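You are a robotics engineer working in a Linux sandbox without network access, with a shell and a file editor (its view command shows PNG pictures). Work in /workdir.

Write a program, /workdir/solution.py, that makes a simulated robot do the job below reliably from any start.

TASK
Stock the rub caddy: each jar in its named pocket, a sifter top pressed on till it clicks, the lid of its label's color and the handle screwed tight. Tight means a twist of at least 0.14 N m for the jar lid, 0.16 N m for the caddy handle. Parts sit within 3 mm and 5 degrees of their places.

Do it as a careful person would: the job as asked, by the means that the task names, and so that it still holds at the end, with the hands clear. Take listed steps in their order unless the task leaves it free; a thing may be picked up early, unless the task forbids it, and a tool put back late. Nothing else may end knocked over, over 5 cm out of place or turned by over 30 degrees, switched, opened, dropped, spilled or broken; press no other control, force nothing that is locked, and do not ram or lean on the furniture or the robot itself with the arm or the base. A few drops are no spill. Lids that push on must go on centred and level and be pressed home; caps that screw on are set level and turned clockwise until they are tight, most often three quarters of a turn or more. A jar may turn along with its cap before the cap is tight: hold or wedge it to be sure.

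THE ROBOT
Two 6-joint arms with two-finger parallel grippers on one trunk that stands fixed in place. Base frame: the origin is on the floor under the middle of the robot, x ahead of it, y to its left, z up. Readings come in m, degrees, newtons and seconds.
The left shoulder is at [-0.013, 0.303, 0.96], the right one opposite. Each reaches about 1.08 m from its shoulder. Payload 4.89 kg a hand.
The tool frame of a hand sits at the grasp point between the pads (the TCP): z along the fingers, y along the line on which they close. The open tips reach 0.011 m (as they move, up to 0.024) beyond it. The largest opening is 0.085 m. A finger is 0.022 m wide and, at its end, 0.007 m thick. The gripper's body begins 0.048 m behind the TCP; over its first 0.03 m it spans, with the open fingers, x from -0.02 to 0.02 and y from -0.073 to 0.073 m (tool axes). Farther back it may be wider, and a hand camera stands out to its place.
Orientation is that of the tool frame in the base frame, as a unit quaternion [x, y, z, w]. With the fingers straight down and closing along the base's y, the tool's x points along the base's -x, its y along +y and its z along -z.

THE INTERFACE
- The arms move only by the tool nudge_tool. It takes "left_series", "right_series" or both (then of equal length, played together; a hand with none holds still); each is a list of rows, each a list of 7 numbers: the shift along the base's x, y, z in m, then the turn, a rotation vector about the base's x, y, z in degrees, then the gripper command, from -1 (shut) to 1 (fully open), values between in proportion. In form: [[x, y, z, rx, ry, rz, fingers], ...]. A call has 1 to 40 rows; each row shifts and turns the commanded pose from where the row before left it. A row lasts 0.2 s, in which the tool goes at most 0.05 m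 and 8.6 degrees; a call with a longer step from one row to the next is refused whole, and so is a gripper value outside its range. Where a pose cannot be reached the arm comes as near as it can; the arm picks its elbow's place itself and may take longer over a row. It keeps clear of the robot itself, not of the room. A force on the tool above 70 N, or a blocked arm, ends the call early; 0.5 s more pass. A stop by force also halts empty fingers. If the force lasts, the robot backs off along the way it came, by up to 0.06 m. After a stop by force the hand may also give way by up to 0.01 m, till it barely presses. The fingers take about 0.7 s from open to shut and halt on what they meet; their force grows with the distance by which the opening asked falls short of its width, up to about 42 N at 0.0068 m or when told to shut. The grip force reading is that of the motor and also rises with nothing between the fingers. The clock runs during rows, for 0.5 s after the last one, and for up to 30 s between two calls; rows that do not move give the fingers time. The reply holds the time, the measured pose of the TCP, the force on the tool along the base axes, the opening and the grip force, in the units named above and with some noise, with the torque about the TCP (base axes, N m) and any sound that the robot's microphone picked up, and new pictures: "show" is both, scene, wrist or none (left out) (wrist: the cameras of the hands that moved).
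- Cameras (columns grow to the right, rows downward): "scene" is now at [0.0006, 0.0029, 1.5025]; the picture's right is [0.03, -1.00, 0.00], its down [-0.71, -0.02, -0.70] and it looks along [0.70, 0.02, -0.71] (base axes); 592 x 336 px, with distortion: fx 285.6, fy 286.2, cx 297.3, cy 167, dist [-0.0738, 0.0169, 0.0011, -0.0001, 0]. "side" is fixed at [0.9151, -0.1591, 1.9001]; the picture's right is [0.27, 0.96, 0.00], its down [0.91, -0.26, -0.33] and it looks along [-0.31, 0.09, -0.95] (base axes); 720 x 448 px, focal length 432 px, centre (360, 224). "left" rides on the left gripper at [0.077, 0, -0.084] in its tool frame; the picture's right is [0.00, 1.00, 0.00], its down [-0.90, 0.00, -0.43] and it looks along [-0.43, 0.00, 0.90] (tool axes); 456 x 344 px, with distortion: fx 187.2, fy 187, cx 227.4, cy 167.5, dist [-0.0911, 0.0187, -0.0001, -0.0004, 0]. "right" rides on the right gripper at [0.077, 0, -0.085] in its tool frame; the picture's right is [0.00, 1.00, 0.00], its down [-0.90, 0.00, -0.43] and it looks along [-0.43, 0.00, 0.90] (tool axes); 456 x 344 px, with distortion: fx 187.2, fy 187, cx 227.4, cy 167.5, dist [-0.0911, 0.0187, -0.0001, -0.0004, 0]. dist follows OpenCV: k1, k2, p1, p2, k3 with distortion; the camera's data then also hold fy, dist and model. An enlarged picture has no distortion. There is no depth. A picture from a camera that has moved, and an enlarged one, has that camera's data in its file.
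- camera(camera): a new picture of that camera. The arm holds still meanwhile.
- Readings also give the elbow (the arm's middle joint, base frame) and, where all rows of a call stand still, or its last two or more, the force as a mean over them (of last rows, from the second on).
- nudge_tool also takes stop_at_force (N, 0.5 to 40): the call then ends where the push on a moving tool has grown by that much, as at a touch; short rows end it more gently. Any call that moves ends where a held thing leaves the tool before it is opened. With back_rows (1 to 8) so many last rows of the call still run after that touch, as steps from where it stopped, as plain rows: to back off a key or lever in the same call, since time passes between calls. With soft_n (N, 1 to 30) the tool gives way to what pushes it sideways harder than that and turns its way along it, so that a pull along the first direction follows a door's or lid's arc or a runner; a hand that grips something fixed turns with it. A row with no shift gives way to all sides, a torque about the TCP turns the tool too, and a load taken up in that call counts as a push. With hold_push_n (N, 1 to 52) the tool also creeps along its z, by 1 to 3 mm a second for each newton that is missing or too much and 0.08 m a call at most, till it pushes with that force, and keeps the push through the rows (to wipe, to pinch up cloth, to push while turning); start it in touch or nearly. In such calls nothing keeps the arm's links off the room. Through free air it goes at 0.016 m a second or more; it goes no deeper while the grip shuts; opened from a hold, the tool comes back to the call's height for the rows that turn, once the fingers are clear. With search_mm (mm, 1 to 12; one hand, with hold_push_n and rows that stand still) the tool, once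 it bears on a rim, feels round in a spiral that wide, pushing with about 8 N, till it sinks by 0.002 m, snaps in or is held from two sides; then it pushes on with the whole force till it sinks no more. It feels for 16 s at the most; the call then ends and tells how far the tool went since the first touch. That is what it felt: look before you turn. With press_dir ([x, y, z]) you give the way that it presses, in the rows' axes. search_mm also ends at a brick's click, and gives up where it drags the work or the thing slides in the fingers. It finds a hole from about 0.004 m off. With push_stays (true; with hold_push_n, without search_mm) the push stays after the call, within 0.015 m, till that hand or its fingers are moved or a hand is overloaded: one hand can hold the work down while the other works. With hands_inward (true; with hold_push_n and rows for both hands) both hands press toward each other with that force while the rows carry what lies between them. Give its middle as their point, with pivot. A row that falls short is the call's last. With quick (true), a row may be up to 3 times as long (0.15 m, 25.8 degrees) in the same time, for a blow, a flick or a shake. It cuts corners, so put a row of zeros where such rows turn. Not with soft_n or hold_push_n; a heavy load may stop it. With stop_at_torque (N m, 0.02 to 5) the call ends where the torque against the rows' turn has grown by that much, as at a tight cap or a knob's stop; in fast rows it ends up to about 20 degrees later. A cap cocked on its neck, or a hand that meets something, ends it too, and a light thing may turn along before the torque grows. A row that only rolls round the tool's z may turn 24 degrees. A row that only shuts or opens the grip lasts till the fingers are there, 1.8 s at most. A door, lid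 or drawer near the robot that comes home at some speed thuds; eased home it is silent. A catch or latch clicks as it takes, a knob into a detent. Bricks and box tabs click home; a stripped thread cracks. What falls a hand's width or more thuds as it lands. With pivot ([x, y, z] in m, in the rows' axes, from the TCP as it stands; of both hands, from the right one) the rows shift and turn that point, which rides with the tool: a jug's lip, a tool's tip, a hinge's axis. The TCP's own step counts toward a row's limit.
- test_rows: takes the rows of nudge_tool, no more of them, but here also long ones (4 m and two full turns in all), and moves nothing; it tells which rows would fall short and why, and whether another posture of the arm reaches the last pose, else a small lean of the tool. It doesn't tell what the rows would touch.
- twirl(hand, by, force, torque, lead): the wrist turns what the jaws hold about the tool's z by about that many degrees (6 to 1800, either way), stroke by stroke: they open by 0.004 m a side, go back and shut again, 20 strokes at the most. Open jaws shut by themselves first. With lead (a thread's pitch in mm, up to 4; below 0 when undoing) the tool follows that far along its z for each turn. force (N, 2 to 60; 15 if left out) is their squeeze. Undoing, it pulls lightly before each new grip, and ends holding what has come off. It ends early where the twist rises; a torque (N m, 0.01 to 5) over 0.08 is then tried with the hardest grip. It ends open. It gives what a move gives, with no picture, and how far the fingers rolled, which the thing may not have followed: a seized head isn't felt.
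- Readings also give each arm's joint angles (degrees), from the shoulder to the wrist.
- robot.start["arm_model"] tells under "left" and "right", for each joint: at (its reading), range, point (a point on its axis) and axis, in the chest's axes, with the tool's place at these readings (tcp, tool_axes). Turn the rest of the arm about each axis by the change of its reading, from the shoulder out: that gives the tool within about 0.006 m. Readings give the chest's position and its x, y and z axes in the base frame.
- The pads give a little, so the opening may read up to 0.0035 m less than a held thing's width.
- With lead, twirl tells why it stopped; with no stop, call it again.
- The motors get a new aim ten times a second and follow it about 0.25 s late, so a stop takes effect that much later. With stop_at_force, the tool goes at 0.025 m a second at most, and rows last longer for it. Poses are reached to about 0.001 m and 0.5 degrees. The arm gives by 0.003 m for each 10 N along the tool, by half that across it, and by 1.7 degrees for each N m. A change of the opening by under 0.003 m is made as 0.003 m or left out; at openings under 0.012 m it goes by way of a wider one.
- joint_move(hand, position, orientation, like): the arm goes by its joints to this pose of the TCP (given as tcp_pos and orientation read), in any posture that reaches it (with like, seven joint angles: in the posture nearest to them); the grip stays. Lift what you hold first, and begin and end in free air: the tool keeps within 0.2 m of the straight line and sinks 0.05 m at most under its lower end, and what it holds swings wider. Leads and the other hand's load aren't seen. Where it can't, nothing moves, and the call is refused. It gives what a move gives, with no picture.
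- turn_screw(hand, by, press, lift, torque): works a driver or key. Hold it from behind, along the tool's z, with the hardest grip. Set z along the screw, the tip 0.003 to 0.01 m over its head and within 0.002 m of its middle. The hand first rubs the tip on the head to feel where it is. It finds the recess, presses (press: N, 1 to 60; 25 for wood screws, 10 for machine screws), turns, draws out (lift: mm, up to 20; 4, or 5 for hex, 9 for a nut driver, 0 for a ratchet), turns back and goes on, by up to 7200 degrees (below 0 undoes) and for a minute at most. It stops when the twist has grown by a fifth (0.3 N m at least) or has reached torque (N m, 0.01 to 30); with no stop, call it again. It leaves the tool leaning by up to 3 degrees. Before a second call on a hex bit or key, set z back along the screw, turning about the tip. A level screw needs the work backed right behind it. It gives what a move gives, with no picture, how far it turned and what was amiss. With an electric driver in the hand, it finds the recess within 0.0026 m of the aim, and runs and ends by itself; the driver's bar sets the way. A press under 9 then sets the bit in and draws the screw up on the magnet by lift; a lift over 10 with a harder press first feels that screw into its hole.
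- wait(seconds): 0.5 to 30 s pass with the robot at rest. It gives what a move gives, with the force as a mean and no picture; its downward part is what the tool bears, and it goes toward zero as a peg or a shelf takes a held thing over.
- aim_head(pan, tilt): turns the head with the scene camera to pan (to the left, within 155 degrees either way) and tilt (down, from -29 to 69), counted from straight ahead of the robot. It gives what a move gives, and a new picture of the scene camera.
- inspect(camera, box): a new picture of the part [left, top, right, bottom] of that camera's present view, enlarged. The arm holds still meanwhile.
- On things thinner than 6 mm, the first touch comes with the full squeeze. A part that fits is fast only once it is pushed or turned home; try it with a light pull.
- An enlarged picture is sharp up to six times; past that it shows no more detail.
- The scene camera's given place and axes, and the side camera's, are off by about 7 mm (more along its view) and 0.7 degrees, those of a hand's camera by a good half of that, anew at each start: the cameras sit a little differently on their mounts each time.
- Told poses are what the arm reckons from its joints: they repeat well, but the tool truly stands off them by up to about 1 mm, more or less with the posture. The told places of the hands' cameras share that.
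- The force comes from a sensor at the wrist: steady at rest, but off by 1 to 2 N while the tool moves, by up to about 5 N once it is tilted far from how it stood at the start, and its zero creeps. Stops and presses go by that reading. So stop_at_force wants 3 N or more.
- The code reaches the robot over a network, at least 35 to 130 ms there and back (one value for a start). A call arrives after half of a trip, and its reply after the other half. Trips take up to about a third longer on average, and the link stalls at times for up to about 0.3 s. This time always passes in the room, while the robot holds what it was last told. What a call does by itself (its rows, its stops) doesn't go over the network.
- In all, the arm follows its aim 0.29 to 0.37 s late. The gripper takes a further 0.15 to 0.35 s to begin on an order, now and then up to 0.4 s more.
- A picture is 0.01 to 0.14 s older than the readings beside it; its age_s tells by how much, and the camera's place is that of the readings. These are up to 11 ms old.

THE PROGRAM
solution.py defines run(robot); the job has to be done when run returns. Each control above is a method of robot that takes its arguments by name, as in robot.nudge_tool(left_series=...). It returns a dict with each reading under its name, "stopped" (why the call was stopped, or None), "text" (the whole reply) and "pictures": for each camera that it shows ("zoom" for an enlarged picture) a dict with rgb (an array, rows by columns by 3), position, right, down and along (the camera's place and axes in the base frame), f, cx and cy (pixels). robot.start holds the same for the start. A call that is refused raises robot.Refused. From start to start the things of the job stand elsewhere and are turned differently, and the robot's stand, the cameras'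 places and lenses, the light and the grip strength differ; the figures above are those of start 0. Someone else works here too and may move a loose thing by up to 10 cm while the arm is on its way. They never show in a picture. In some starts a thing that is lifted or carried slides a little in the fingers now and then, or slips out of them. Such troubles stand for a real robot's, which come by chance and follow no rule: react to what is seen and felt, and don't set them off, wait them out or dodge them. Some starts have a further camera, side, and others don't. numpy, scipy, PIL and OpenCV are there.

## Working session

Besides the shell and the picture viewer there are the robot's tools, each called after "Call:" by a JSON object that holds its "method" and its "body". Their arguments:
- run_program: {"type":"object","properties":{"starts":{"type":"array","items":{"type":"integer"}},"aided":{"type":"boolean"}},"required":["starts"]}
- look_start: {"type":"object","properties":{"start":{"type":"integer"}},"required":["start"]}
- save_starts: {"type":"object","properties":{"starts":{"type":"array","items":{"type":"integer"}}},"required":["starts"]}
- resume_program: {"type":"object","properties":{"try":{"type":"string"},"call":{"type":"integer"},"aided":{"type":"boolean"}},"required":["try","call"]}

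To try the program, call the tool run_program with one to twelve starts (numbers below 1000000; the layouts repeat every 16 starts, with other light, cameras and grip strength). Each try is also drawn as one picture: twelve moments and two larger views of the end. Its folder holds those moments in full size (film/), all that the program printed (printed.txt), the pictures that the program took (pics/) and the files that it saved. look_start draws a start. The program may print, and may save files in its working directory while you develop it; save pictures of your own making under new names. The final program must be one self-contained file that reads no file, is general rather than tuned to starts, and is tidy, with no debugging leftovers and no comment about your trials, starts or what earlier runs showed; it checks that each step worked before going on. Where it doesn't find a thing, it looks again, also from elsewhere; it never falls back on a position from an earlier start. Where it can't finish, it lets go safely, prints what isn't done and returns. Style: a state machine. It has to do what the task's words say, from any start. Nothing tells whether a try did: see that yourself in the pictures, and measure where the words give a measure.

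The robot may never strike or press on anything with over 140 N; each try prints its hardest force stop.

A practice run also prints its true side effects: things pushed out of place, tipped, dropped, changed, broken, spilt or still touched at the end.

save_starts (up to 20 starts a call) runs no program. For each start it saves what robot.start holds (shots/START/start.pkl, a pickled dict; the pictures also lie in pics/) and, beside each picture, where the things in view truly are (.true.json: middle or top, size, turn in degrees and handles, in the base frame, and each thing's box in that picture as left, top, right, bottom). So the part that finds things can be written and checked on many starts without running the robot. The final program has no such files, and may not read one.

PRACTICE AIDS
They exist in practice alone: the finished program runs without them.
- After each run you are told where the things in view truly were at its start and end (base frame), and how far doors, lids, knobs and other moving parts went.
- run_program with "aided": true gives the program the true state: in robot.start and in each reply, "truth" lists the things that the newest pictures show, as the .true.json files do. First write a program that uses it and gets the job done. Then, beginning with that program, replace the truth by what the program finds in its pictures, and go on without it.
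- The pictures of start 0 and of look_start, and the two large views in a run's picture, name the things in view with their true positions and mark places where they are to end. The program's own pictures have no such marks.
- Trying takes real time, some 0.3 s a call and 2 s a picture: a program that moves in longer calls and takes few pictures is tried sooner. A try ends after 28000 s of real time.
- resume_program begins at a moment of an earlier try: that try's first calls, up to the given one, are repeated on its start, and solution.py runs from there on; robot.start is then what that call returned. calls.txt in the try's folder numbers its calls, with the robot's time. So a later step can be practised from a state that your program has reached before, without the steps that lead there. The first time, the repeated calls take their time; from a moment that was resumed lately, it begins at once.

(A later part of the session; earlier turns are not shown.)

Call:
{"method": "run_program", "body": {"starts": [0,6,8,12], "aided": true}}

```text
start 0: the program ran to its end; ended at 816 s after 505 calls; force stops 1, the hardest at 70 N; side effects: none; picture: runs/017_start0/film.png
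truly, at the start (base frame, m): rub caddy middle [0.891, -0.1, 0.935], turned -90.0 degrees; beef rub jar middle [0.691, -0.34, 0.958], turned 68.0 degrees; pork rub jar middle [0.74, 0.071, 0.958], turned 132.0 degrees; chicken rub jar middle [0.814, -0.336, 0.958], turned -101.0 degrees; lamb rub jar middle [0.857, 0.134, 0.958], turned -3.0 degrees; sifter top middle [0.994, -0.015, 0.914], turned 171.0 degrees; jar lid middle [0.669, -0.133, 0.92], turned 100.0 degrees; sifter top middle [0.791, -0.026, 0.914], turned -120.0 degrees; jar lid middle [0.752, -0.174, 0.92], turned -14.0 degrees; sifter top middle [0.912, -0.333, 0.914], turned -77.0 degrees; jar lid middle [0.705, -0.257, 0.92], turned -147.0 degrees; sifter top middle [0.624, -0.256, 0.915], turned -4.0 degrees; jar lid middle [0.696, -0.06, 0.92], turned -70.0 degrees; caddy handle middle [0.803, -0.232, 0.925], turned 88.0 degrees
truly, at the end (base frame, m): rub caddy middle [0.845, -0.149, 0.935], turned -17.0 degrees; beef rub jar middle [0.719, -0.102, 0.97], turned 160.0 degrees; pork rub jar middle [0.792, -0.125, 0.97], turned 160.0 degrees; chicken rub jar middle [0.903, -0.16, 0.97], turned -19.0 degrees; lamb rub jar middle [0.976, -0.183, 0.97], turned 71.0 degrees; sifter top middle [0.903, -0.16, 1.017], turned -142.0 degrees; jar lid middle [0.719, -0.102, 1.015], turned 22.0 degrees; sifter top middle [0.792, -0.125, 1.017], turned -57.0 degrees; jar lid middle [0.792, -0.125, 1.015], turned -108.0 degrees; sifter top middle [0.976, -0.183, 1.017], turned -18.0 degrees; jar lid middle [0.903, -0.16, 1.015], turned -179.0 degrees; sifter top middle [0.719, -0.102, 1.017], turned 102.0 degrees; jar lid middle [0.976, -0.183, 1.015], turned -114.0 degrees; caddy handle middle [0.796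, -0.252, 0.924], turned 174.0 degrees
truly, parts that move: corner drawer slides from 0 (shut) to 425 (open) mm: 0 at the start, 0 to 0 on the way, 0 at the end; head of the pepper mill turns from 0 (shut) to 3600 (open) degrees: 0 at the start, 0 to 0 on the way, 0 at the end; cutlery drawer slides from 0 (shut) to 425 (open) mm: 0 at the start, 0 to 0 on the way, 0 at the end; dial turns from 0 (shut) to 355 (open) degrees: 0 at the start, 0 to 0 on the way, 0 at the end
.2 -0.7  0.4] tilt 1
      caddy [ 0.892 -0.1    0.91 ] -90.0 [([0.9, -0.043, 1.017], [1.012, 1.021], 0)]
[  235 s] the sifter of pocket PORK: done
      in hand sifter [ 1.  -0.8  0.4] tilt 0
      caddy [ 0.892 -0.1    0.91 ] -90.0 [([0.9, -0.158, 1.017], [1.012, 1.021], 0)]
[  260 s] the sifter of pocket CHICKEN: done
      in hand sifter [ 0.3 -0.6  0.6] tilt 0
      caddy [ 0.892 -0.1    0.91 ] -90.0 [([0.9, -0.235, 1.017], [1.012, 1.021], 0)]
[  284 s] the sifter of pocket LAMB: done
      in hand lid [-0.  -0.3  0.2] tilt 0
[  371 s]    twist 0.72 / 0.75
[  371 s] the lid of pocket LAMB: tight after 443 degrees
      caddy [ 0.892 -0.1    0.91 ] -90.0 [([0.9, -0.235, 1.017], [1.012, 1.021], 0), ([0.9, -0.235, 1.015], [1.005, 1.025], 0)]
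[  372 s] the lid of pocket LAMB: done
      in hand lid [-0.  -0.4 -0.5] tilt 1
[  458 s]    twist 0.63 / 0.63
[  458 s] the lid of pocket CHICKEN: tight after 450 degrees
      caddy [ 0.843 -0.149  0.91 ] -17.0 [([0.901, -0.159, 1.017], [1.012, 1.021], 0), ([0.901, -0.159, 1.015], [1.005, 1.025], 0)]
[  459 s] the lid of pocket CHICKEN: done
[  478 s] the lid of pocket BEEF: the hand met something on its way
found [('lid', 'red'), ('handle', ''), ('lid', 'blue')]
      in hand lid [ 0.9 -0.  -0.5] tilt 0
[  566 s]    twist 0.61 / 0.61
[  566 s] the lid of pocket BEEF: tight after 452 degrees
      caddy [ 0.845 -0.149  0.91 ] -17.0 [([0.718, -0.103, 1.015], [1.005, 1.025], 0), ([0.718, -0.103, 1.017], [1.012, 1.021], 0)]
[  567 s] the lid of pocket BEEF: done
      in hand lid [ 0.9  1.  -0.7] tilt 1
[  657 s]    twist 0.10 / 0.11
[  674 s]    twist 0.32 / 0.26
[  674 s] the lid of pocket PORK: tight after 422 degrees
      caddy [ 0.845 -0.149  0.91 ] -17.0 [([0.792, -0.125, 1.017], [1.012, 1.021], 0), ([0.792, -0.125, 1.015], [1.005, 1.025], 0)]
[  676 s] the lid of pocket PORK: done
[  686 s] the handle: the fingers met something on the way down
found [('handle', '')]
[  705 s] the handle: the fingers met something on the way down
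found [('handle', '')]
[  725 s] the handle: the fingers met something on the way down
found [('handle', '')]
[  744 s] the handle: the fingers met something on the way down
found [('handle', '')]
[  763 s] the handle: the fingers met something on the way down
found [('handle', '')]
[  782 s] the handle: the fingers met something on the way down
found [('handle', '')]
[  801 s] the handle: the fingers met something on the way down
found [('handle', '')]
[  816 s] not done: the handle

start 6: the program ran to its end; ended at 920 s after 524 calls; force stops 0; side effects: none; picture: runs/017_start6/film.png
truly, at the start (base frame, m): rub caddy middle [0.974, -0.056, 0.935], turned -101.0 degrees; beef rub jar middle [0.792, -0.168, 0.958], turned -9.0 degrees; pork rub jar middle [0.855, 0.177, 0.958], turned -105.0 degrees; chicken rub jar middle [0.723, -0.363, 0.958], turned 2.0 degrees; lamb rub jar middle [0.738, 0.166, 0.958], turned -166.0 degrees; sifter top middle [0.677, 0.012, 0.915], turned -88.0 degrees; jar lid middle [0.739, 0.03, 0.92], turned 173.0 degrees; sifter top middle [0.723, -0.167, 0.914], turned 142.0 degrees; jar lid middle [0.811, 0.055, 0.92], turned -69.0 degrees; sifter top middle [0.847, -0.099, 0.914], turned 48.0 degrees; jar lid middle [0.955, -0.288, 0.92], turned 58.0 degrees; sifter top middle [0.695, -0.286, 0.914], turned 0.0 degrees; jar lid middle [0.765, -0.087, 0.92], turned -90.0 degrees; caddy handle middle [0.744, -0.23, 0.925], turned -174.0 degrees
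truly, at the end (base frame, m): rub caddy middle [0.819, 0.052, 0.935], turned 69.0 degrees; beef rub jar middle [0.763, -0.071, 0.97], turned 156.0 degrees; pork rub jar middle [0.791, 0.0, 0.97], turned 66.0 degrees; chicken rub jar middle [0.834, 0.109, 0.97], turned 156.0 degrees; lamb rub jar middle [0.862, 0.18, 0.97], turned -23.0 degrees; sifter top middle [0.834, 0.109, 1.017], turned 44.0 degrees; jar lid middle [0.763, -0.071, 1.015], turned 56.0 degrees; sifter top middle [0.791, 0.0, 1.017], turned -26.0 degrees; jar lid middle [0.791, 0.0, 1.015], turned -166.0 degrees; sifter top middle [0.763, -0.071, 1.017], turned -129.0 degrees; jar lid middle [0.834, 0.109, 1.015], turned 104.0 degrees; sifter top middle [0.862, 0.18, 1.017], turned -145.0 degrees; jar lid middle [0.862, 0.18, 1.015], turned -41.0 degrees; caddy handle middle [0.813, 0.054, 1.013], turned 151.0 degrees
truly, parts that move: corner drawer slides from 0 (shut) to 425 (open) mm: 0 at the start, 0 to 0 on the way, 0 at the end; head of the pepper mill turns from 0 (shut) to 3600 (open) degrees: 0 at the start, 0 to 0 on the way, 0 at the end; cutlery drawer slides from 0 (shut) to 425 (open) mm: 0 at the start, 0 to 0 on the way, 0 at the end; dial turns from 0 (shut) to 355 (open) degrees: 0 at the start, 0 to 0 on the way, 0 at the end
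t PORK: done
      in hand sifter [ 0.5 -1.1 -0.2] tilt 2
      caddy [ 0.975 -0.057  0.91 ] -101.0 [([1.008, 0.074, 1.017], [1.012, 1.021], 0)]
[  180 s] the sifter of pocket BEEF: done
      in hand sifter [ 0.9 -1.8 -0.1] tilt 1
      caddy [ 0.975 -0.057  0.91 ] -101.0 [([0.992, -0.002, 1.017], [1.012, 1.021], 0)]
[  208 s] the sifter of pocket PORK: done
      in hand sifter [ 1.  -1.   1.1] tilt 1
      caddy [ 0.975 -0.057  0.91 ] -101.0 [([0.97, -0.115, 1.017], [1.012, 1.021], 0)]
[  242 s] the sifter of pocket CHICKEN: done
      in hand sifter [-1.1 -0.9 -0.1] tilt 0
      caddy [ 0.975 -0.057  0.91 ] -101.0 [([0.955, -0.19, 1.017], [1.012, 1.021], 0)]
[  269 s] the sifter of pocket LAMB: done
      in hand lid [-0.1 -0.7  0.1] tilt 0
[  350 s]    twist 0.33 / 0.29
[  350 s] the lid of pocket LAMB: tight after 452 degrees
      caddy [ 0.926 -0.06   0.91 ] -81.0 [([0.955, -0.192, 1.017], [1.012, 1.021], 0), ([0.955, -0.192, 1.015], [1.005, 1.025], 0)]
[  351 s] the lid of pocket LAMB: done
      in hand lid [-1.5 -0.6  4. ] tilt 3
[  431 s]    twist 0.66 / 0.67
[  431 s] the lid of pocket CHICKEN: tight after 454 degrees
      caddy [ 0.886 -0.109  0.91 ] -14.0 [([0.943, -0.117, 1.017], [1.012, 1.021], 0), ([0.943, -0.117, 1.015], [1.005, 1.025], 0)]
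[  432 s] the lid of pocket CHICKEN: done
[  439 s] the lid of pocket PORK: the part is not where it was
found [('lid', 'red'), ('lid', 'blue'), ('handle', '')]
      in hand lid [-0.4 -0.6 -0.5] tilt 0
[  538 s]    twist 0.46 / 0.48
[  538 s] the lid of pocket BEEF: tight after 450 degrees
      caddy [0.818 0.052 0.91 ] 66.0 [([0.756, -0.068, 1.015], [1.005, 1.025], 0), ([0.756, -0.068, 1.017], [1.012, 1.021], 0)]
[  539 s] the lid of pocket BEEF: done
      in hand lid [-0.  -0.5 -0.2] tilt 0
[  630 s]    twist 0.55 / 0.58
[  630 s] the lid of pocket PORK: tight after 440 degrees
      caddy [0.818 0.052 0.91 ] 66.0 [([0.788, 0.002, 1.017], [1.012, 1.021], 0), ([0.788, 0.002, 1.015], [1.005, 1.025], 0)]
[  631 s] the lid of pocket PORK: done
      in hand handle [ 0.8  1.5 -0.7] tilt 91
      in hand handle [-0.5 -0.5 -0.5] tilt 0
[  700 s]    twist 0.12 / 0.02
[  784 s]    twist 0.19 / 0.03
[  812 s]    twist 0.31 / 0.05
[  840 s]    twist 0.18 / 0.05
[  868 s]    twist 0.17 / 0.02
[  913 s]    twist 0.31 / 0.37
[  913 s] the handle: tight after 1332 degrees
      caddy [0.819 0.052 0.91 ] 69.0 [([0.813, 0.054, 1.013], [0.946, 1.079], 0)]
[  914 s] the handle: done
[  920 s] the caddy is stocked

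start 8: the program ran to its end; ended at 750 s after 403 calls; force stops 0; side effects: none; picture: runs/017_start8/film.png
truly, at the start (base frame, m): rub caddy middle [0.618, 0.615, 0.935], turned -46.0 degrees; beef rub jar middle [0.832, 0.426, 0.958], turned -48.0 degrees; pork rub jar middle [0.483, 0.813, 0.958], turned -6.0 degrees; chicken rub jar middle [0.714, 0.228, 0.958], turned -19.0 degrees; lamb rub jar middle [0.216, 0.615, 0.958], turned 16.0 degrees; sifter top middle [0.29, 0.65, 0.914], turned -17.0 degrees; jar lid middle [0.355, 0.729, 0.92], turned -48.0 degrees; sifter top middle [0.427, 0.557, 0.914], turned -6.0 degrees; jar lid middle [0.505, 0.37, 0.92], turned 17.0 degrees; sifter top middle [0.672, 0.392, 0.914], turned 156.0 degrees; jar lid middle [0.621, 0.251, 0.92], turned 23.0 degrees; sifter top middle [0.418, 0.663, 0.914], turned 79.0 degrees; jar lid middle [0.363, 0.517, 0.92], turned -9.0 degrees; caddy handle middle [0.524, 0.466, 0.925], turned -47.0 degrees; dish cloth middle [0.233, 0.899, 0.911], its own corners [[0.27, 0.68, 0.911], [0.445, 0.927, 0.911], [0.201, 1.108, 0.911], [0.026, 0.861, 0.911]], 100% lying open; lid middle [0.495, 1.061, 1.137], turned -35.0 degrees
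truly, at the end (base frame, m): rub caddy middle [0.62, 0.617, 0.935], turned -47.0 degrees; beef rub jar middle [0.532, 0.72, 0.97], turned -49.0 degrees; pork rub jar middle [0.585, 0.664, 0.97], turned -49.0 degrees; chicken rub jar middle [0.665, 0.579, 0.97], turned 41.0 degrees; lamb rub jar middle [0.718, 0.523, 0.97], turned 131.0 degrees; sifter top middle [0.718, 0.523, 1.017], turned 24.0 degrees; jar lid middle [0.532, 0.72, 1.015], turned -145.0 degrees; sifter top middle [0.585, 0.664, 1.017], turned 11.0 degrees; jar lid middle [0.585, 0.664, 1.015], turned -20.0 degrees; sifter top middle [0.532, 0.72, 1.017], turned -162.0 degrees; jar lid middle [0.665, 0.579, 1.015], turned -14.0 degrees; sifter top middle [0.665, 0.579, 1.017], turned 105.0 degrees; jar lid middle [0.718, 0.523, 1.015], turned -22.0 degrees; caddy handle middle [0.625, 0.622, 1.013], turned -129.0 degrees
truly, parts that move: cutlery drawer slides from 0 (shut) to 425 (open) mm: 0 at the start, 0 to 0 on the way, 0 at the end; head of the pepper mill turns from 0 (shut) to 3600 (open) degrees: 0 at the start, 0 to 0 on the way, 0 at the end; corner drawer slides from 0 (shut) to 425 (open) mm: 0 at the start, 0 to 0 on the way, 0 at the end; dial turns from 0 (shut) to 355 (open) degrees: 0 at the start, 0 to 0 on the way, 0 at the end
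], 0)]
[  134 s] the jar of pocket LAMB: done
[  140 s] the sifter of pocket BEEF: the part is not where it was
found [('sifter', ''), ('lid', 'red'), ('sifter', ''), ('lid', 'blue'), ('sifter', ''), ('sifter', ''), ('lid', 'green'), ('handle', ''), ('lid', 'yellow')]
      in hand sifter [ 0.5 -0.3 -0.6] tilt 0
      caddy [0.618 0.615 0.91 ] -46.0 [([0.529, 0.717, 1.017], [1.012, 1.021], 0)]
[  175 s] the sifter of pocket BEEF: done
      in hand sifter [ 0.3 -0.3  0. ] tilt 0
      caddy [0.618 0.615 0.91 ] -46.0 [([0.584, 0.661, 1.017], [1.012, 1.021], 0)]
[  202 s] the sifter of pocket PORK: done
      in hand sifter [0.  0.4 0.3] tilt 0
      caddy [0.618 0.615 0.91 ] -46.0 [([0.663, 0.579, 1.017], [1.012, 1.021], 0)]
[  227 s] the sifter of pocket CHICKEN: done
      in hand sifter [ 0.1 -0.3 -0. ] tilt 0
      caddy [0.618 0.615 0.91 ] -46.0 [([0.717, 0.523, 1.017], [1.012, 1.021], 0)]
[  255 s] the sifter of pocket LAMB: done
      in hand lid [0.1 0.6 0. ] tilt 0
[  332 s]    twist 0.48 / 0.48
[  332 s] the lid of pocket BEEF: tight after 446 degrees
      caddy [0.618 0.615 0.91 ] -46.0 [([0.53, 0.717, 1.015], [1.005, 1.025], 0), ([0.53, 0.717, 1.017], [1.012, 1.021], 0)]
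[  334 s] the lid of pocket BEEF: done
      in hand lid [ 0.7  0.4 -0.3] tilt 0
[  410 s]    twist 0.80 / 0.80
[  410 s] the lid of pocket PORK: tight after 446 degrees
      caddy [0.619 0.615 0.91 ] -46.0 [([0.584, 0.662, 1.017], [1.012, 1.021], 0), ([0.584, 0.662, 1.015], [1.005, 1.025], 0)]
[  411 s] the lid of pocket PORK: done
      in hand lid [ 0.1 -0.1 -0.5] tilt 0
[  487 s]    twist 0.67 / 0.66
[  487 s] the lid of pocket CHICKEN: tight after 446 degrees
      caddy [0.619 0.615 0.91 ] -46.0 [([0.664, 0.578, 1.015], [1.005, 1.025], 0), ([0.664, 0.578, 1.017], [1.012, 1.021], 0)]
[  488 s] the lid of pocket CHICKEN: done
      in hand lid [ 0.5 -0.6 -0.1] tilt 0
[  563 s]    twist 0.83 / 0.87
[  563 s] the lid of pocket LAMB: tight after 448 degrees
      caddy [0.619 0.616 0.91 ] -46.0 [([0.717, 0.523, 1.017], [1.012, 1.021], 0), ([0.717, 0.523, 1.015], [1.005, 1.025], 0)]
[  565 s] the lid of pocket LAMB: done
      in hand handle [-0.8 -1.   0.5] tilt 0
[  590 s] the handle: stopped 14.1 mm above its seat
      in hand handle [ 0.9  1.4 -0.4] tilt 0
[  744 s]    twist 0.32 / 0.30
[  744 s] the handle: tight after 1428 degrees
      caddy [0.62  0.617 0.91 ] -47.0 [([0.625, 0.622, 1.013], [0.946, 1.079], 0)]
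[  746 s] the handle: done
[  750 s] the caddy is stocked

start 12: the program ran to its end; ended at 1250 s after 834 calls; force stops 0; side effects: rub sifter0 on the floor; rub jar chicken on the floor; picture: runs/017_start12/film.png
truly, at the start (base frame, m): rub caddy middle [0.921, -0.149, 0.935], turned 89.0 degrees; beef rub jar middle [0.783, -0.509, 0.958], turned -96.0 degrees; pork rub jar middle [0.786, -0.114, 0.958], turned -142.0 degrees; chicken rub jar middle [0.67, -0.238, 0.958], turned -164.0 degrees; lamb rub jar middle [0.74, 0.098, 0.958], turned -163.0 degrees; sifter top middle [0.769, -0.2, 0.914], turned 34.0 degrees; jar lid middle [0.599, -0.172, 0.92], turned 97.0 degrees; sifter top middle [0.709, -0.139, 0.914], turned 8.0 degrees; jar lid middle [0.622, 0.009, 0.92], turned 11.0 degrees; sifter top middle [0.843, -0.379, 0.914], turned 77.0 degrees; jar lid middle [0.792, -0.273, 0.92], turned -74.0 degrees; sifter top middle [0.809, 0.015, 0.914], turned 173.0 degrees; jar lid middle [0.607, -0.063, 0.92], turned -111.0 degrees; caddy handle middle [0.677, -0.411, 0.925], turned 118.0 degrees
truly, at the end (base frame, m): rub caddy middle [0.947, -0.145, 0.935], turned 101.0 degrees; beef rub jar middle [0.965, -0.28, 0.97], turned -81.0 degrees; pork rub jar middle [0.95, -0.204, 0.97], turned -172.0 degrees; chicken rub jar middle [0.572, -0.344, 0.022], turned 82.0 degrees; lamb rub jar middle [0.915, -0.014, 0.97], turned -172.0 degrees; sifter top middle [0.618, -0.35, 0.022], turned -98.0 degrees; jar lid middle [0.965, -0.28, 1.015], turned -8.0 degrees; sifter top middle [0.965, -0.28, 1.017], turned -7.0 degrees; jar lid middle [0.95, -0.204, 1.015], turned -106.0 degrees; sifter top middle [0.95, -0.204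, 1.017], turned 84.0 degrees; jar lid middle [0.745, -0.169, 0.92], turned -18.0 degrees; sifter top middle [0.915, -0.014, 1.017], turned -156.0 degrees; jar lid middle [0.915, -0.014, 1.015], turned 132.0 degrees; caddy handle middle [0.94, -0.147, 1.013], turned -169.0 degrees
truly, parts that move: dial turns from 0 (shut) to 355 (open) degrees: 0 at the start, 0 to 0 on the way, 0 at the end; corner drawer slides from 0 (shut) to 425 (open) mm: 0 at the start, 0 to 0 on the way, 0 at the end; head of the pepper mill turns from 0 (shut) to 3600 (open) degrees: 0 at the start, 0 to 0 on the way, 0 at the end; cutlery drawer slides from 0 (shut) to 425 (open) mm: 0 at the start, 0 to 0 on the way, 0 at the end
.913, -0.206, 1.015], [1.005, 1.025], 0), ([0.913, -0.206, 1.017], [1.012, 1.021], 0)]
[  477 s] the lid of pocket PORK: done
      in hand lid [ 0.4 -0.7  0.5] tilt 0
[  491 s] the lid of pocket CHICKEN: its seat is not where it was
      in hand lid [-0.1  0.4 -0.1] tilt 0
found [('lid', 'yellow'), ('lid', 'green'), ('handle', '')]
      in hand lid [-0.   0.4  0.6] tilt 0
[  578 s]    twist 0.06 / 0.07
[  626 s]    twist 0.39 / 0.42
[  626 s] the lid of pocket LAMB: tight after 425 degrees
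      caddy [ 0.946 -0.146  0.91 ] 101.0 [([0.913, -0.015, 1.017], [1.012, 1.021], 0), ([0.913, -0.015, 1.015], [1.005, 1.025], 0)]
[  628 s] the lid of pocket LAMB: done
      in hand lid [ 0.1 -0.   0. ] tilt 0
[  641 s] the lid of pocket CHICKEN: its seat is not where it was
      in hand lid [ 0.  -0.  -0.5] tilt 0
found [('lid', 'yellow'), ('handle', '')]
      in hand lid [0.4 0.4 0. ] tilt 0
[  682 s] the lid of pocket CHICKEN: its seat is not where it was
      in hand lid [0.3 0.5 0.4] tilt 0
found [('lid', 'yellow'), ('handle', '')]
      in hand lid [ 0.1  0.3 -0.4] tilt 0
[  723 s] the lid of pocket CHICKEN: its seat is not where it was
      in hand lid [-0.2  0.3 -0.3] tilt 0
found [('lid', 'yellow'), ('handle', '')]
      in hand lid [-0.2  0.7  0.3] tilt 0
[  763 s] the lid of pocket CHICKEN: its seat is not where it was
      in hand lid [ 0.3  0.7 -0. ] tilt 0
found [('lid', 'yellow'), ('handle', '')]
      in hand lid [-0.5 -0.4  0.1] tilt 0
[  805 s] the lid of pocket CHICKEN: its seat is not where it was
      in hand lid [-0.5  0.4 -0.5] tilt 0
found [('lid', 'yellow'), ('handle', '')]
      in hand lid [ 0.2  0.1 -0. ] tilt 1
[  846 s] the lid of pocket CHICKEN: its seat is not where it was
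      in hand lid [0.3 0.7 3.2] tilt 1
found [('lid', 'yellow'), ('handle', '')]
      in hand handle [0.2 0.5 0.1] tilt 1
[  912 s]    twist 0.15 / 0.08
[  938 s]    twist -0.03 / -0.02
[  963 s]    twist 0.01 / 0.02
[  988 s]    twist 0.02 / 0.04
[ 1014 s]    twist 0.01 / -0.01
[ 1040 s]    twist -0.01 / -0.04
[ 1065 s]    twist 0.11 / 0.05
[ 1090 s]    twist 0.07 / 0.04
[ 1115 s]    twist 0.13 / 0.04
[ 1140 s]    twist 0.08 / 0.06
[ 1168 s]    twist 0.04 / 0.07
[ 1194 s]    twist 0.05 / 0.05
[ 1221 s]    twist -0.02 / 0.06
[ 1243 s]    twist 0.34 / 0.39
[ 1243 s] the handle: tight after 1168 degrees
      caddy [ 0.947 -0.145  0.91 ] 101.0 [([0.94, -0.147, 1.013], [0.946, 1.079], 0)]
[ 1244 s] the handle: done
[ 1250 s] not done: the lid of pocket CHICKEN
```

```bash
cd /workdir; ls; wc -l dev/src/*; cat dev/src/a_head.py
```

```text
dev
pics
runs
shots
solution.py
start0
view
  245 dev/src/a_head.py
  265 dev/src/b_world.py
   93 dev/src/c_truth.py
  432 dev/src/d_job.py
 1035 total
"""Stock the rub caddy: jars into their named pockets, then sifters, lids and the handle.

Everything is found with the cameras. The head finds the caddy, the hand cameras survey the counter,
and each part, grip and seat is measured from close by just before it is used. The job runs as a
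state machine (class Job); a step that does not check out is undone and tried again.

Lengths are in metres and angles in degrees, in the robot's base frame.
"""
import itertools
import math
from dataclasses import dataclass, field, replace

import cv2
import numpy as np
from scipy.optimize import least_squares, linear_sum_assignment
from scipy.spatial.transform import Rotation

UP = np.array([0.0, 0.0, 1.0])
COUNTER = 0.910                      # height of the work top

# The parts. Heights count from a part's own bottom.
CADDY_SIZE = np.array([0.360, 0.090, 0.036])
POCKET_ALONG = (-0.1345, -0.0575, 0.0575, 0.1345)
POCKET_ACROSS = 0.007                # pockets and stud lie this far off the middle, away from the labels
POCKET_FLOOR = 0.012
JAR_WIDTH, JAR_SHOULDER, JAR_HEIGHT = 0.044, 0.081, 0.097
SIFTER_RADIUS, SIFTER_HEIGHT = 0.018, 0.009
LID_RADIUS, LID_HEIGHT = 0.022, 0.020
HANDLE_LENGTH, HANDLE_RADIUS = 0.133, 0.015
STUD_HEIGHT = 0.014
NAMES = ("BEEF", "PORK", "CHICKEN", "LAMB")
COLOURS = ("red", "yellow", "green", "blue")


# ---------------------------------------------------------------------------------------------- geometry

def wrap(angle, period=360.0):
    return (angle + period / 2) % period - period / 2


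def heading(yaw):
    return np.array([math.cos(math.radians(yaw)), math.sin(math.radians(yaw)), 0.0])


def bearing(vector):
    return math.degrees(math.atan2(vector[1], vector[0]))


def flat_distance(a, b):
    return math.hypot(a[0] - b[0], a[1] - b[1])


def turn(yaw, pitch=0.0):
    """Rotation by pitch (x rises for a positive one) and then by yaw about the vertical."""
    cy, sy = math.cos(math.radians(yaw)), math.sin(math.radians(yaw))
    cp, sp = math.cos(math.radians(pitch)), math.sin(math.radians(pitch))
    return np.array([[cy * cp, -sy, -cy * sp], [sy * cp, cy, -sy * sp], [sp, 0.0, cp]])


@dataclass(frozen=True)
class Pose:
    """A pose of a hand whose fingers close along a level line and lean towards yaw by tilt."""
    at: np.ndarray
    yaw: float
    tilt: float

    @property
    def axes(self):
        return turn(self.yaw, self.tilt) * [-1.0, 1.0, -1.0]

    @staticmethod
    def placing(offset, point, yaw, tilt):
        """The pose that brings offset (tool frame) to point."""
        return Pose(point - Pose(point, yaw, tilt).axes @ offset, yaw, tilt)

    def point(self, offset):
        return self.at + np.asarray(offset) @ self.axes.T

    def offset(self, point):
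        return (np.asarray(point) - self.at) @ self.axes

    def shifted(self, shift):
        return replace(self, at=self.at + shift)

    def towards(self, other, share, offset=np.zeros(3)):
        """A pose on the way to other, on which offset travels in a straight line."""
        start = self.point(offset)
        return Pose.placing(offset, start + share * (other.point(offset) - start),
                            self.yaw + share * (other.yaw - self.yaw), self.tilt + share * (other.tilt - self.tilt))


# ---------------------------------------------------------------------------------------------- the arms

UPPER_ARM, FOREARM, WRIST_SIDEWAYS, WRIST_LINK, HAND_LENGTH = 0.425, 0.392, 0.134, 0.100, 0.2418
FULL_OPENING = 0.085
SHUT = 0.0


def arm_base(side):
    return np.array([0.06, 0.42 if side == "left" else -0.42, 0.96])


@dataclass
class Posture:
    slack: float                     # how much farther the arm could stretch
    heading: float
    roll: float                      # the last joint
    links: np.ndarray                # points along the wrist and the forearm


def posture(side, pose):
    """How the arm stands in this pose, or None if it cannot get there."""
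    sign = 1.0 if side == "right" else -1.0
    axes, base = pose.axes, arm_base(side)
    wrist = pose.at - HAND_LENGTH * axes[:, 2] - base
    radius = math.hypot(wrist[0], wrist[1])
    if radius < 0.27:
        return None
    yaw = bearing(wrist) - sign * math.degrees(math.asin(WRIST_SIDEWAYS / radius))
    ahead, left = heading(yaw), heading(yaw + 90.0)
    if abs(axes[:, 2] @ left) > 0.88:
        return None
    link = np.cross(axes[:, 2], left)
    link /= np.linalg.norm(link)
    bend = wrist - WRIST_LINK * link
    out, rise = bend @ ahead, bend[2]
    span = math.hypot(out, rise)
    slack = UPPER_ARM + FOREARM - span
    roll = math.degrees(math.atan2(axes[:, 1] @ link, -axes[:, 0] @ link))
    if slack < 0.003 or span < 0.18 or abs(roll) > 172.0:
        return None
    lift = math.atan2(rise, out) + math.acos((UPPER_ARM ** 2 + span ** 2 - FOREARM ** 2) / (2 * UPPER_ARM * span))
    elbow = UPPER_ARM * (math.cos(lift) * ahead + math.sin(lift) * UP)
    end = out * ahead + rise * UP
    links = [wrist + 0.06 * axes[:, 2], wrist, bend, (bend + end) / 2] + [end + k * (elbow - end) for k in (0, 0.15, 0.3)]
    return Posture(slack, yaw, roll, base + np.array(links))


def within_reach(side, pose):
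    """The pose itself, or the nearest one behind it that the arm reaches."""
    inward = (arm_base(side) - pose.at) * [1, 1, 0]
    inward /= np.linalg.norm(inward)
    back = -heading(pose.yaw)
    for way in ([back] if back @ inward > 0.7 else []) + [inward]:
        for distance in np.arange(0.0, 0.4, 0.004):
            nearer = pose.shifted(distance * way)
            if posture(side, nearer):
                return nearer
    return pose


def tip_length(opening):
    """How far the finger tips stand out beyond the TCP."""
    return float(np.interp(opening, [0.02, 0.036, 0.044, 0.06, 0.085], [0.0243, 0.0232, 0.0222, 0.0193, 0.011]))


class Hand:
    """One arm. It keeps track of the commanded pose, since the robot takes only steps from it."""

    def __init__(self, robot, side):
        self.robot, self.side = robot, side
        self.reply = robot.start
        self.opening = FULL_OPENING
        self.pose = Pose(np.zeros(3), 0.0, 0.0)
        self.axes = np.eye(3)
        self.sync()

    def read(self, name):
        return np.array(self.reply[f"{self.side}_{name}"], float)

    @property
    def width(self):
        return float(self.read("width"))

    def measured(self):
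        """Position and axes of the tool as the arm reports them."""
        return self.read("tcp_pos"), Rotation.from_quat(self.read("orientation")).as_matrix()

    def point(self, offset):
        at, axes = self.measured()
        return at + axes @ offset

    def sync(self):
        at, self.axes = self.measured()
        pose = Pose(at, bearing(self.axes[:, 1]) - 90.0, math.degrees(math.atan2(-self.axes[2, 0], -self.axes[2, 2])))
        self.pose = self.unwound(pose)

    def unwound(self, pose):
        """The same pose with its yaw counted as the last joint counts it."""
        wrist = pose.at - HAND_LENGTH * pose.axes[:, 2] - arm_base(self.side)
        sideways = math.degrees(math.asin(min(1.0, WRIST_SIDEWAYS / math.hypot(wrist[0], wrist[1]))))
        middle = bearing(wrist) - (sideways if self.side == "right" else -sideways)
        return replace(pose, yaw=middle + wrap(pose.yaw - middle))

    def line(self, start, end, step=0.045, angle=7.0, offset=np.zeros(3)):
        """Poses, one for each row, that lead from start to end."""
        distance = max(np.linalg.norm(end.at - start.at), np.linalg.norm(end.point(offset) - start.point(offset)))
        rows = math.ceil(max(distance / step, math.hypot(end.yaw - start.yaw, end.tilt - start.tilt) / angle, 1e-6))
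        return [start.towards(end, k / rows, offset) for k in range(1, rows + 1)]

    def play(self, poses, opening=None, **options):
        """Go through the poses, a row for each. False if something stopped the hand on the way."""
        self.opening = self.opening if opening is None else opening
        fingers = float(np.clip(2 * self.opening / FULL_OPENING - 1, -1, 1))
        for first in range(0, len(poses), 40):
            rows = []
            for pose in poses[first:first + 40]:
                shift = pose.at - self.pose.at
                swing = Rotation.from_matrix(pose.axes @ self.axes.T).as_rotvec(degrees=True)
                parts = math.ceil(max(np.linalg.norm(shift) / 0.0495, np.linalg.norm(swing) / 8.5, 1e-6))
                rows += [[*map(float, shift / parts), *map(float, swing / parts), fingers]] * parts
                self.pose, self.axes = pose, pose.axes
            for row in range(0, len(rows), 40):
                self.reply = self.robot.nudge_tool(**{f"{self.side}_series": rows[row:row + 40]}, **options)
                if self.reply["stopped"]:
                    self.sync()
                    return False
        at, axes = self.measured()
        swing = Rotation.from_matrix(axes @ self.axes.T).as_rotvec()
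        if np.linalg.norm(at - self.pose.at) > 0.0015 or np.linalg.norm(swing) > 0.014:
            self.sync()
        else:
            self.pose = self.pose.shifted(0.3 * (at - self.pose.at))
            self.axes = Rotation.from_rotvec(0.3 * swing).as_matrix() @ self.axes
        return True

    def move(self, pose, opening=None, step=0.045, angle=7.0, offset=np.zeros(3), **options):
        pose = replace(pose, yaw=self.pose.yaw + self.unwound(pose).yaw - self.unwound(self.pose).yaw)
        return self.play(self.line(self.pose, pose, step, angle, offset), opening, **options)

    def grip(self, opening):
        self.play([self.pose], opening)
        return self.width

    def travel(self, goal, height, opening=None, **options):
        """Rise to height, cross over and come down on goal."""
        start, goal = self.unwound(self.pose), self.unwound(goal)
        above_start = start.shifted(max(0.0, height - start.at[2]) * UP)
        above_goal = goal.shifted(max(0.0, height - goal.at[2]) * UP)
        poses = []
        for a, b in ((start, above_start), (above_start, above_goal), (above_goal, goal)):
            if np.linalg.norm(b.at - a.at) > 1e-6 or (a.yaw, a.tilt) != (b.yaw, b.tilt):
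                poses += poses[-1:] + [within_reach(self.side, pose) for pose in self.line(a, b, step=0.04)]
        return self.play(poses + poses[-1:] or [goal], opening, **options)
```

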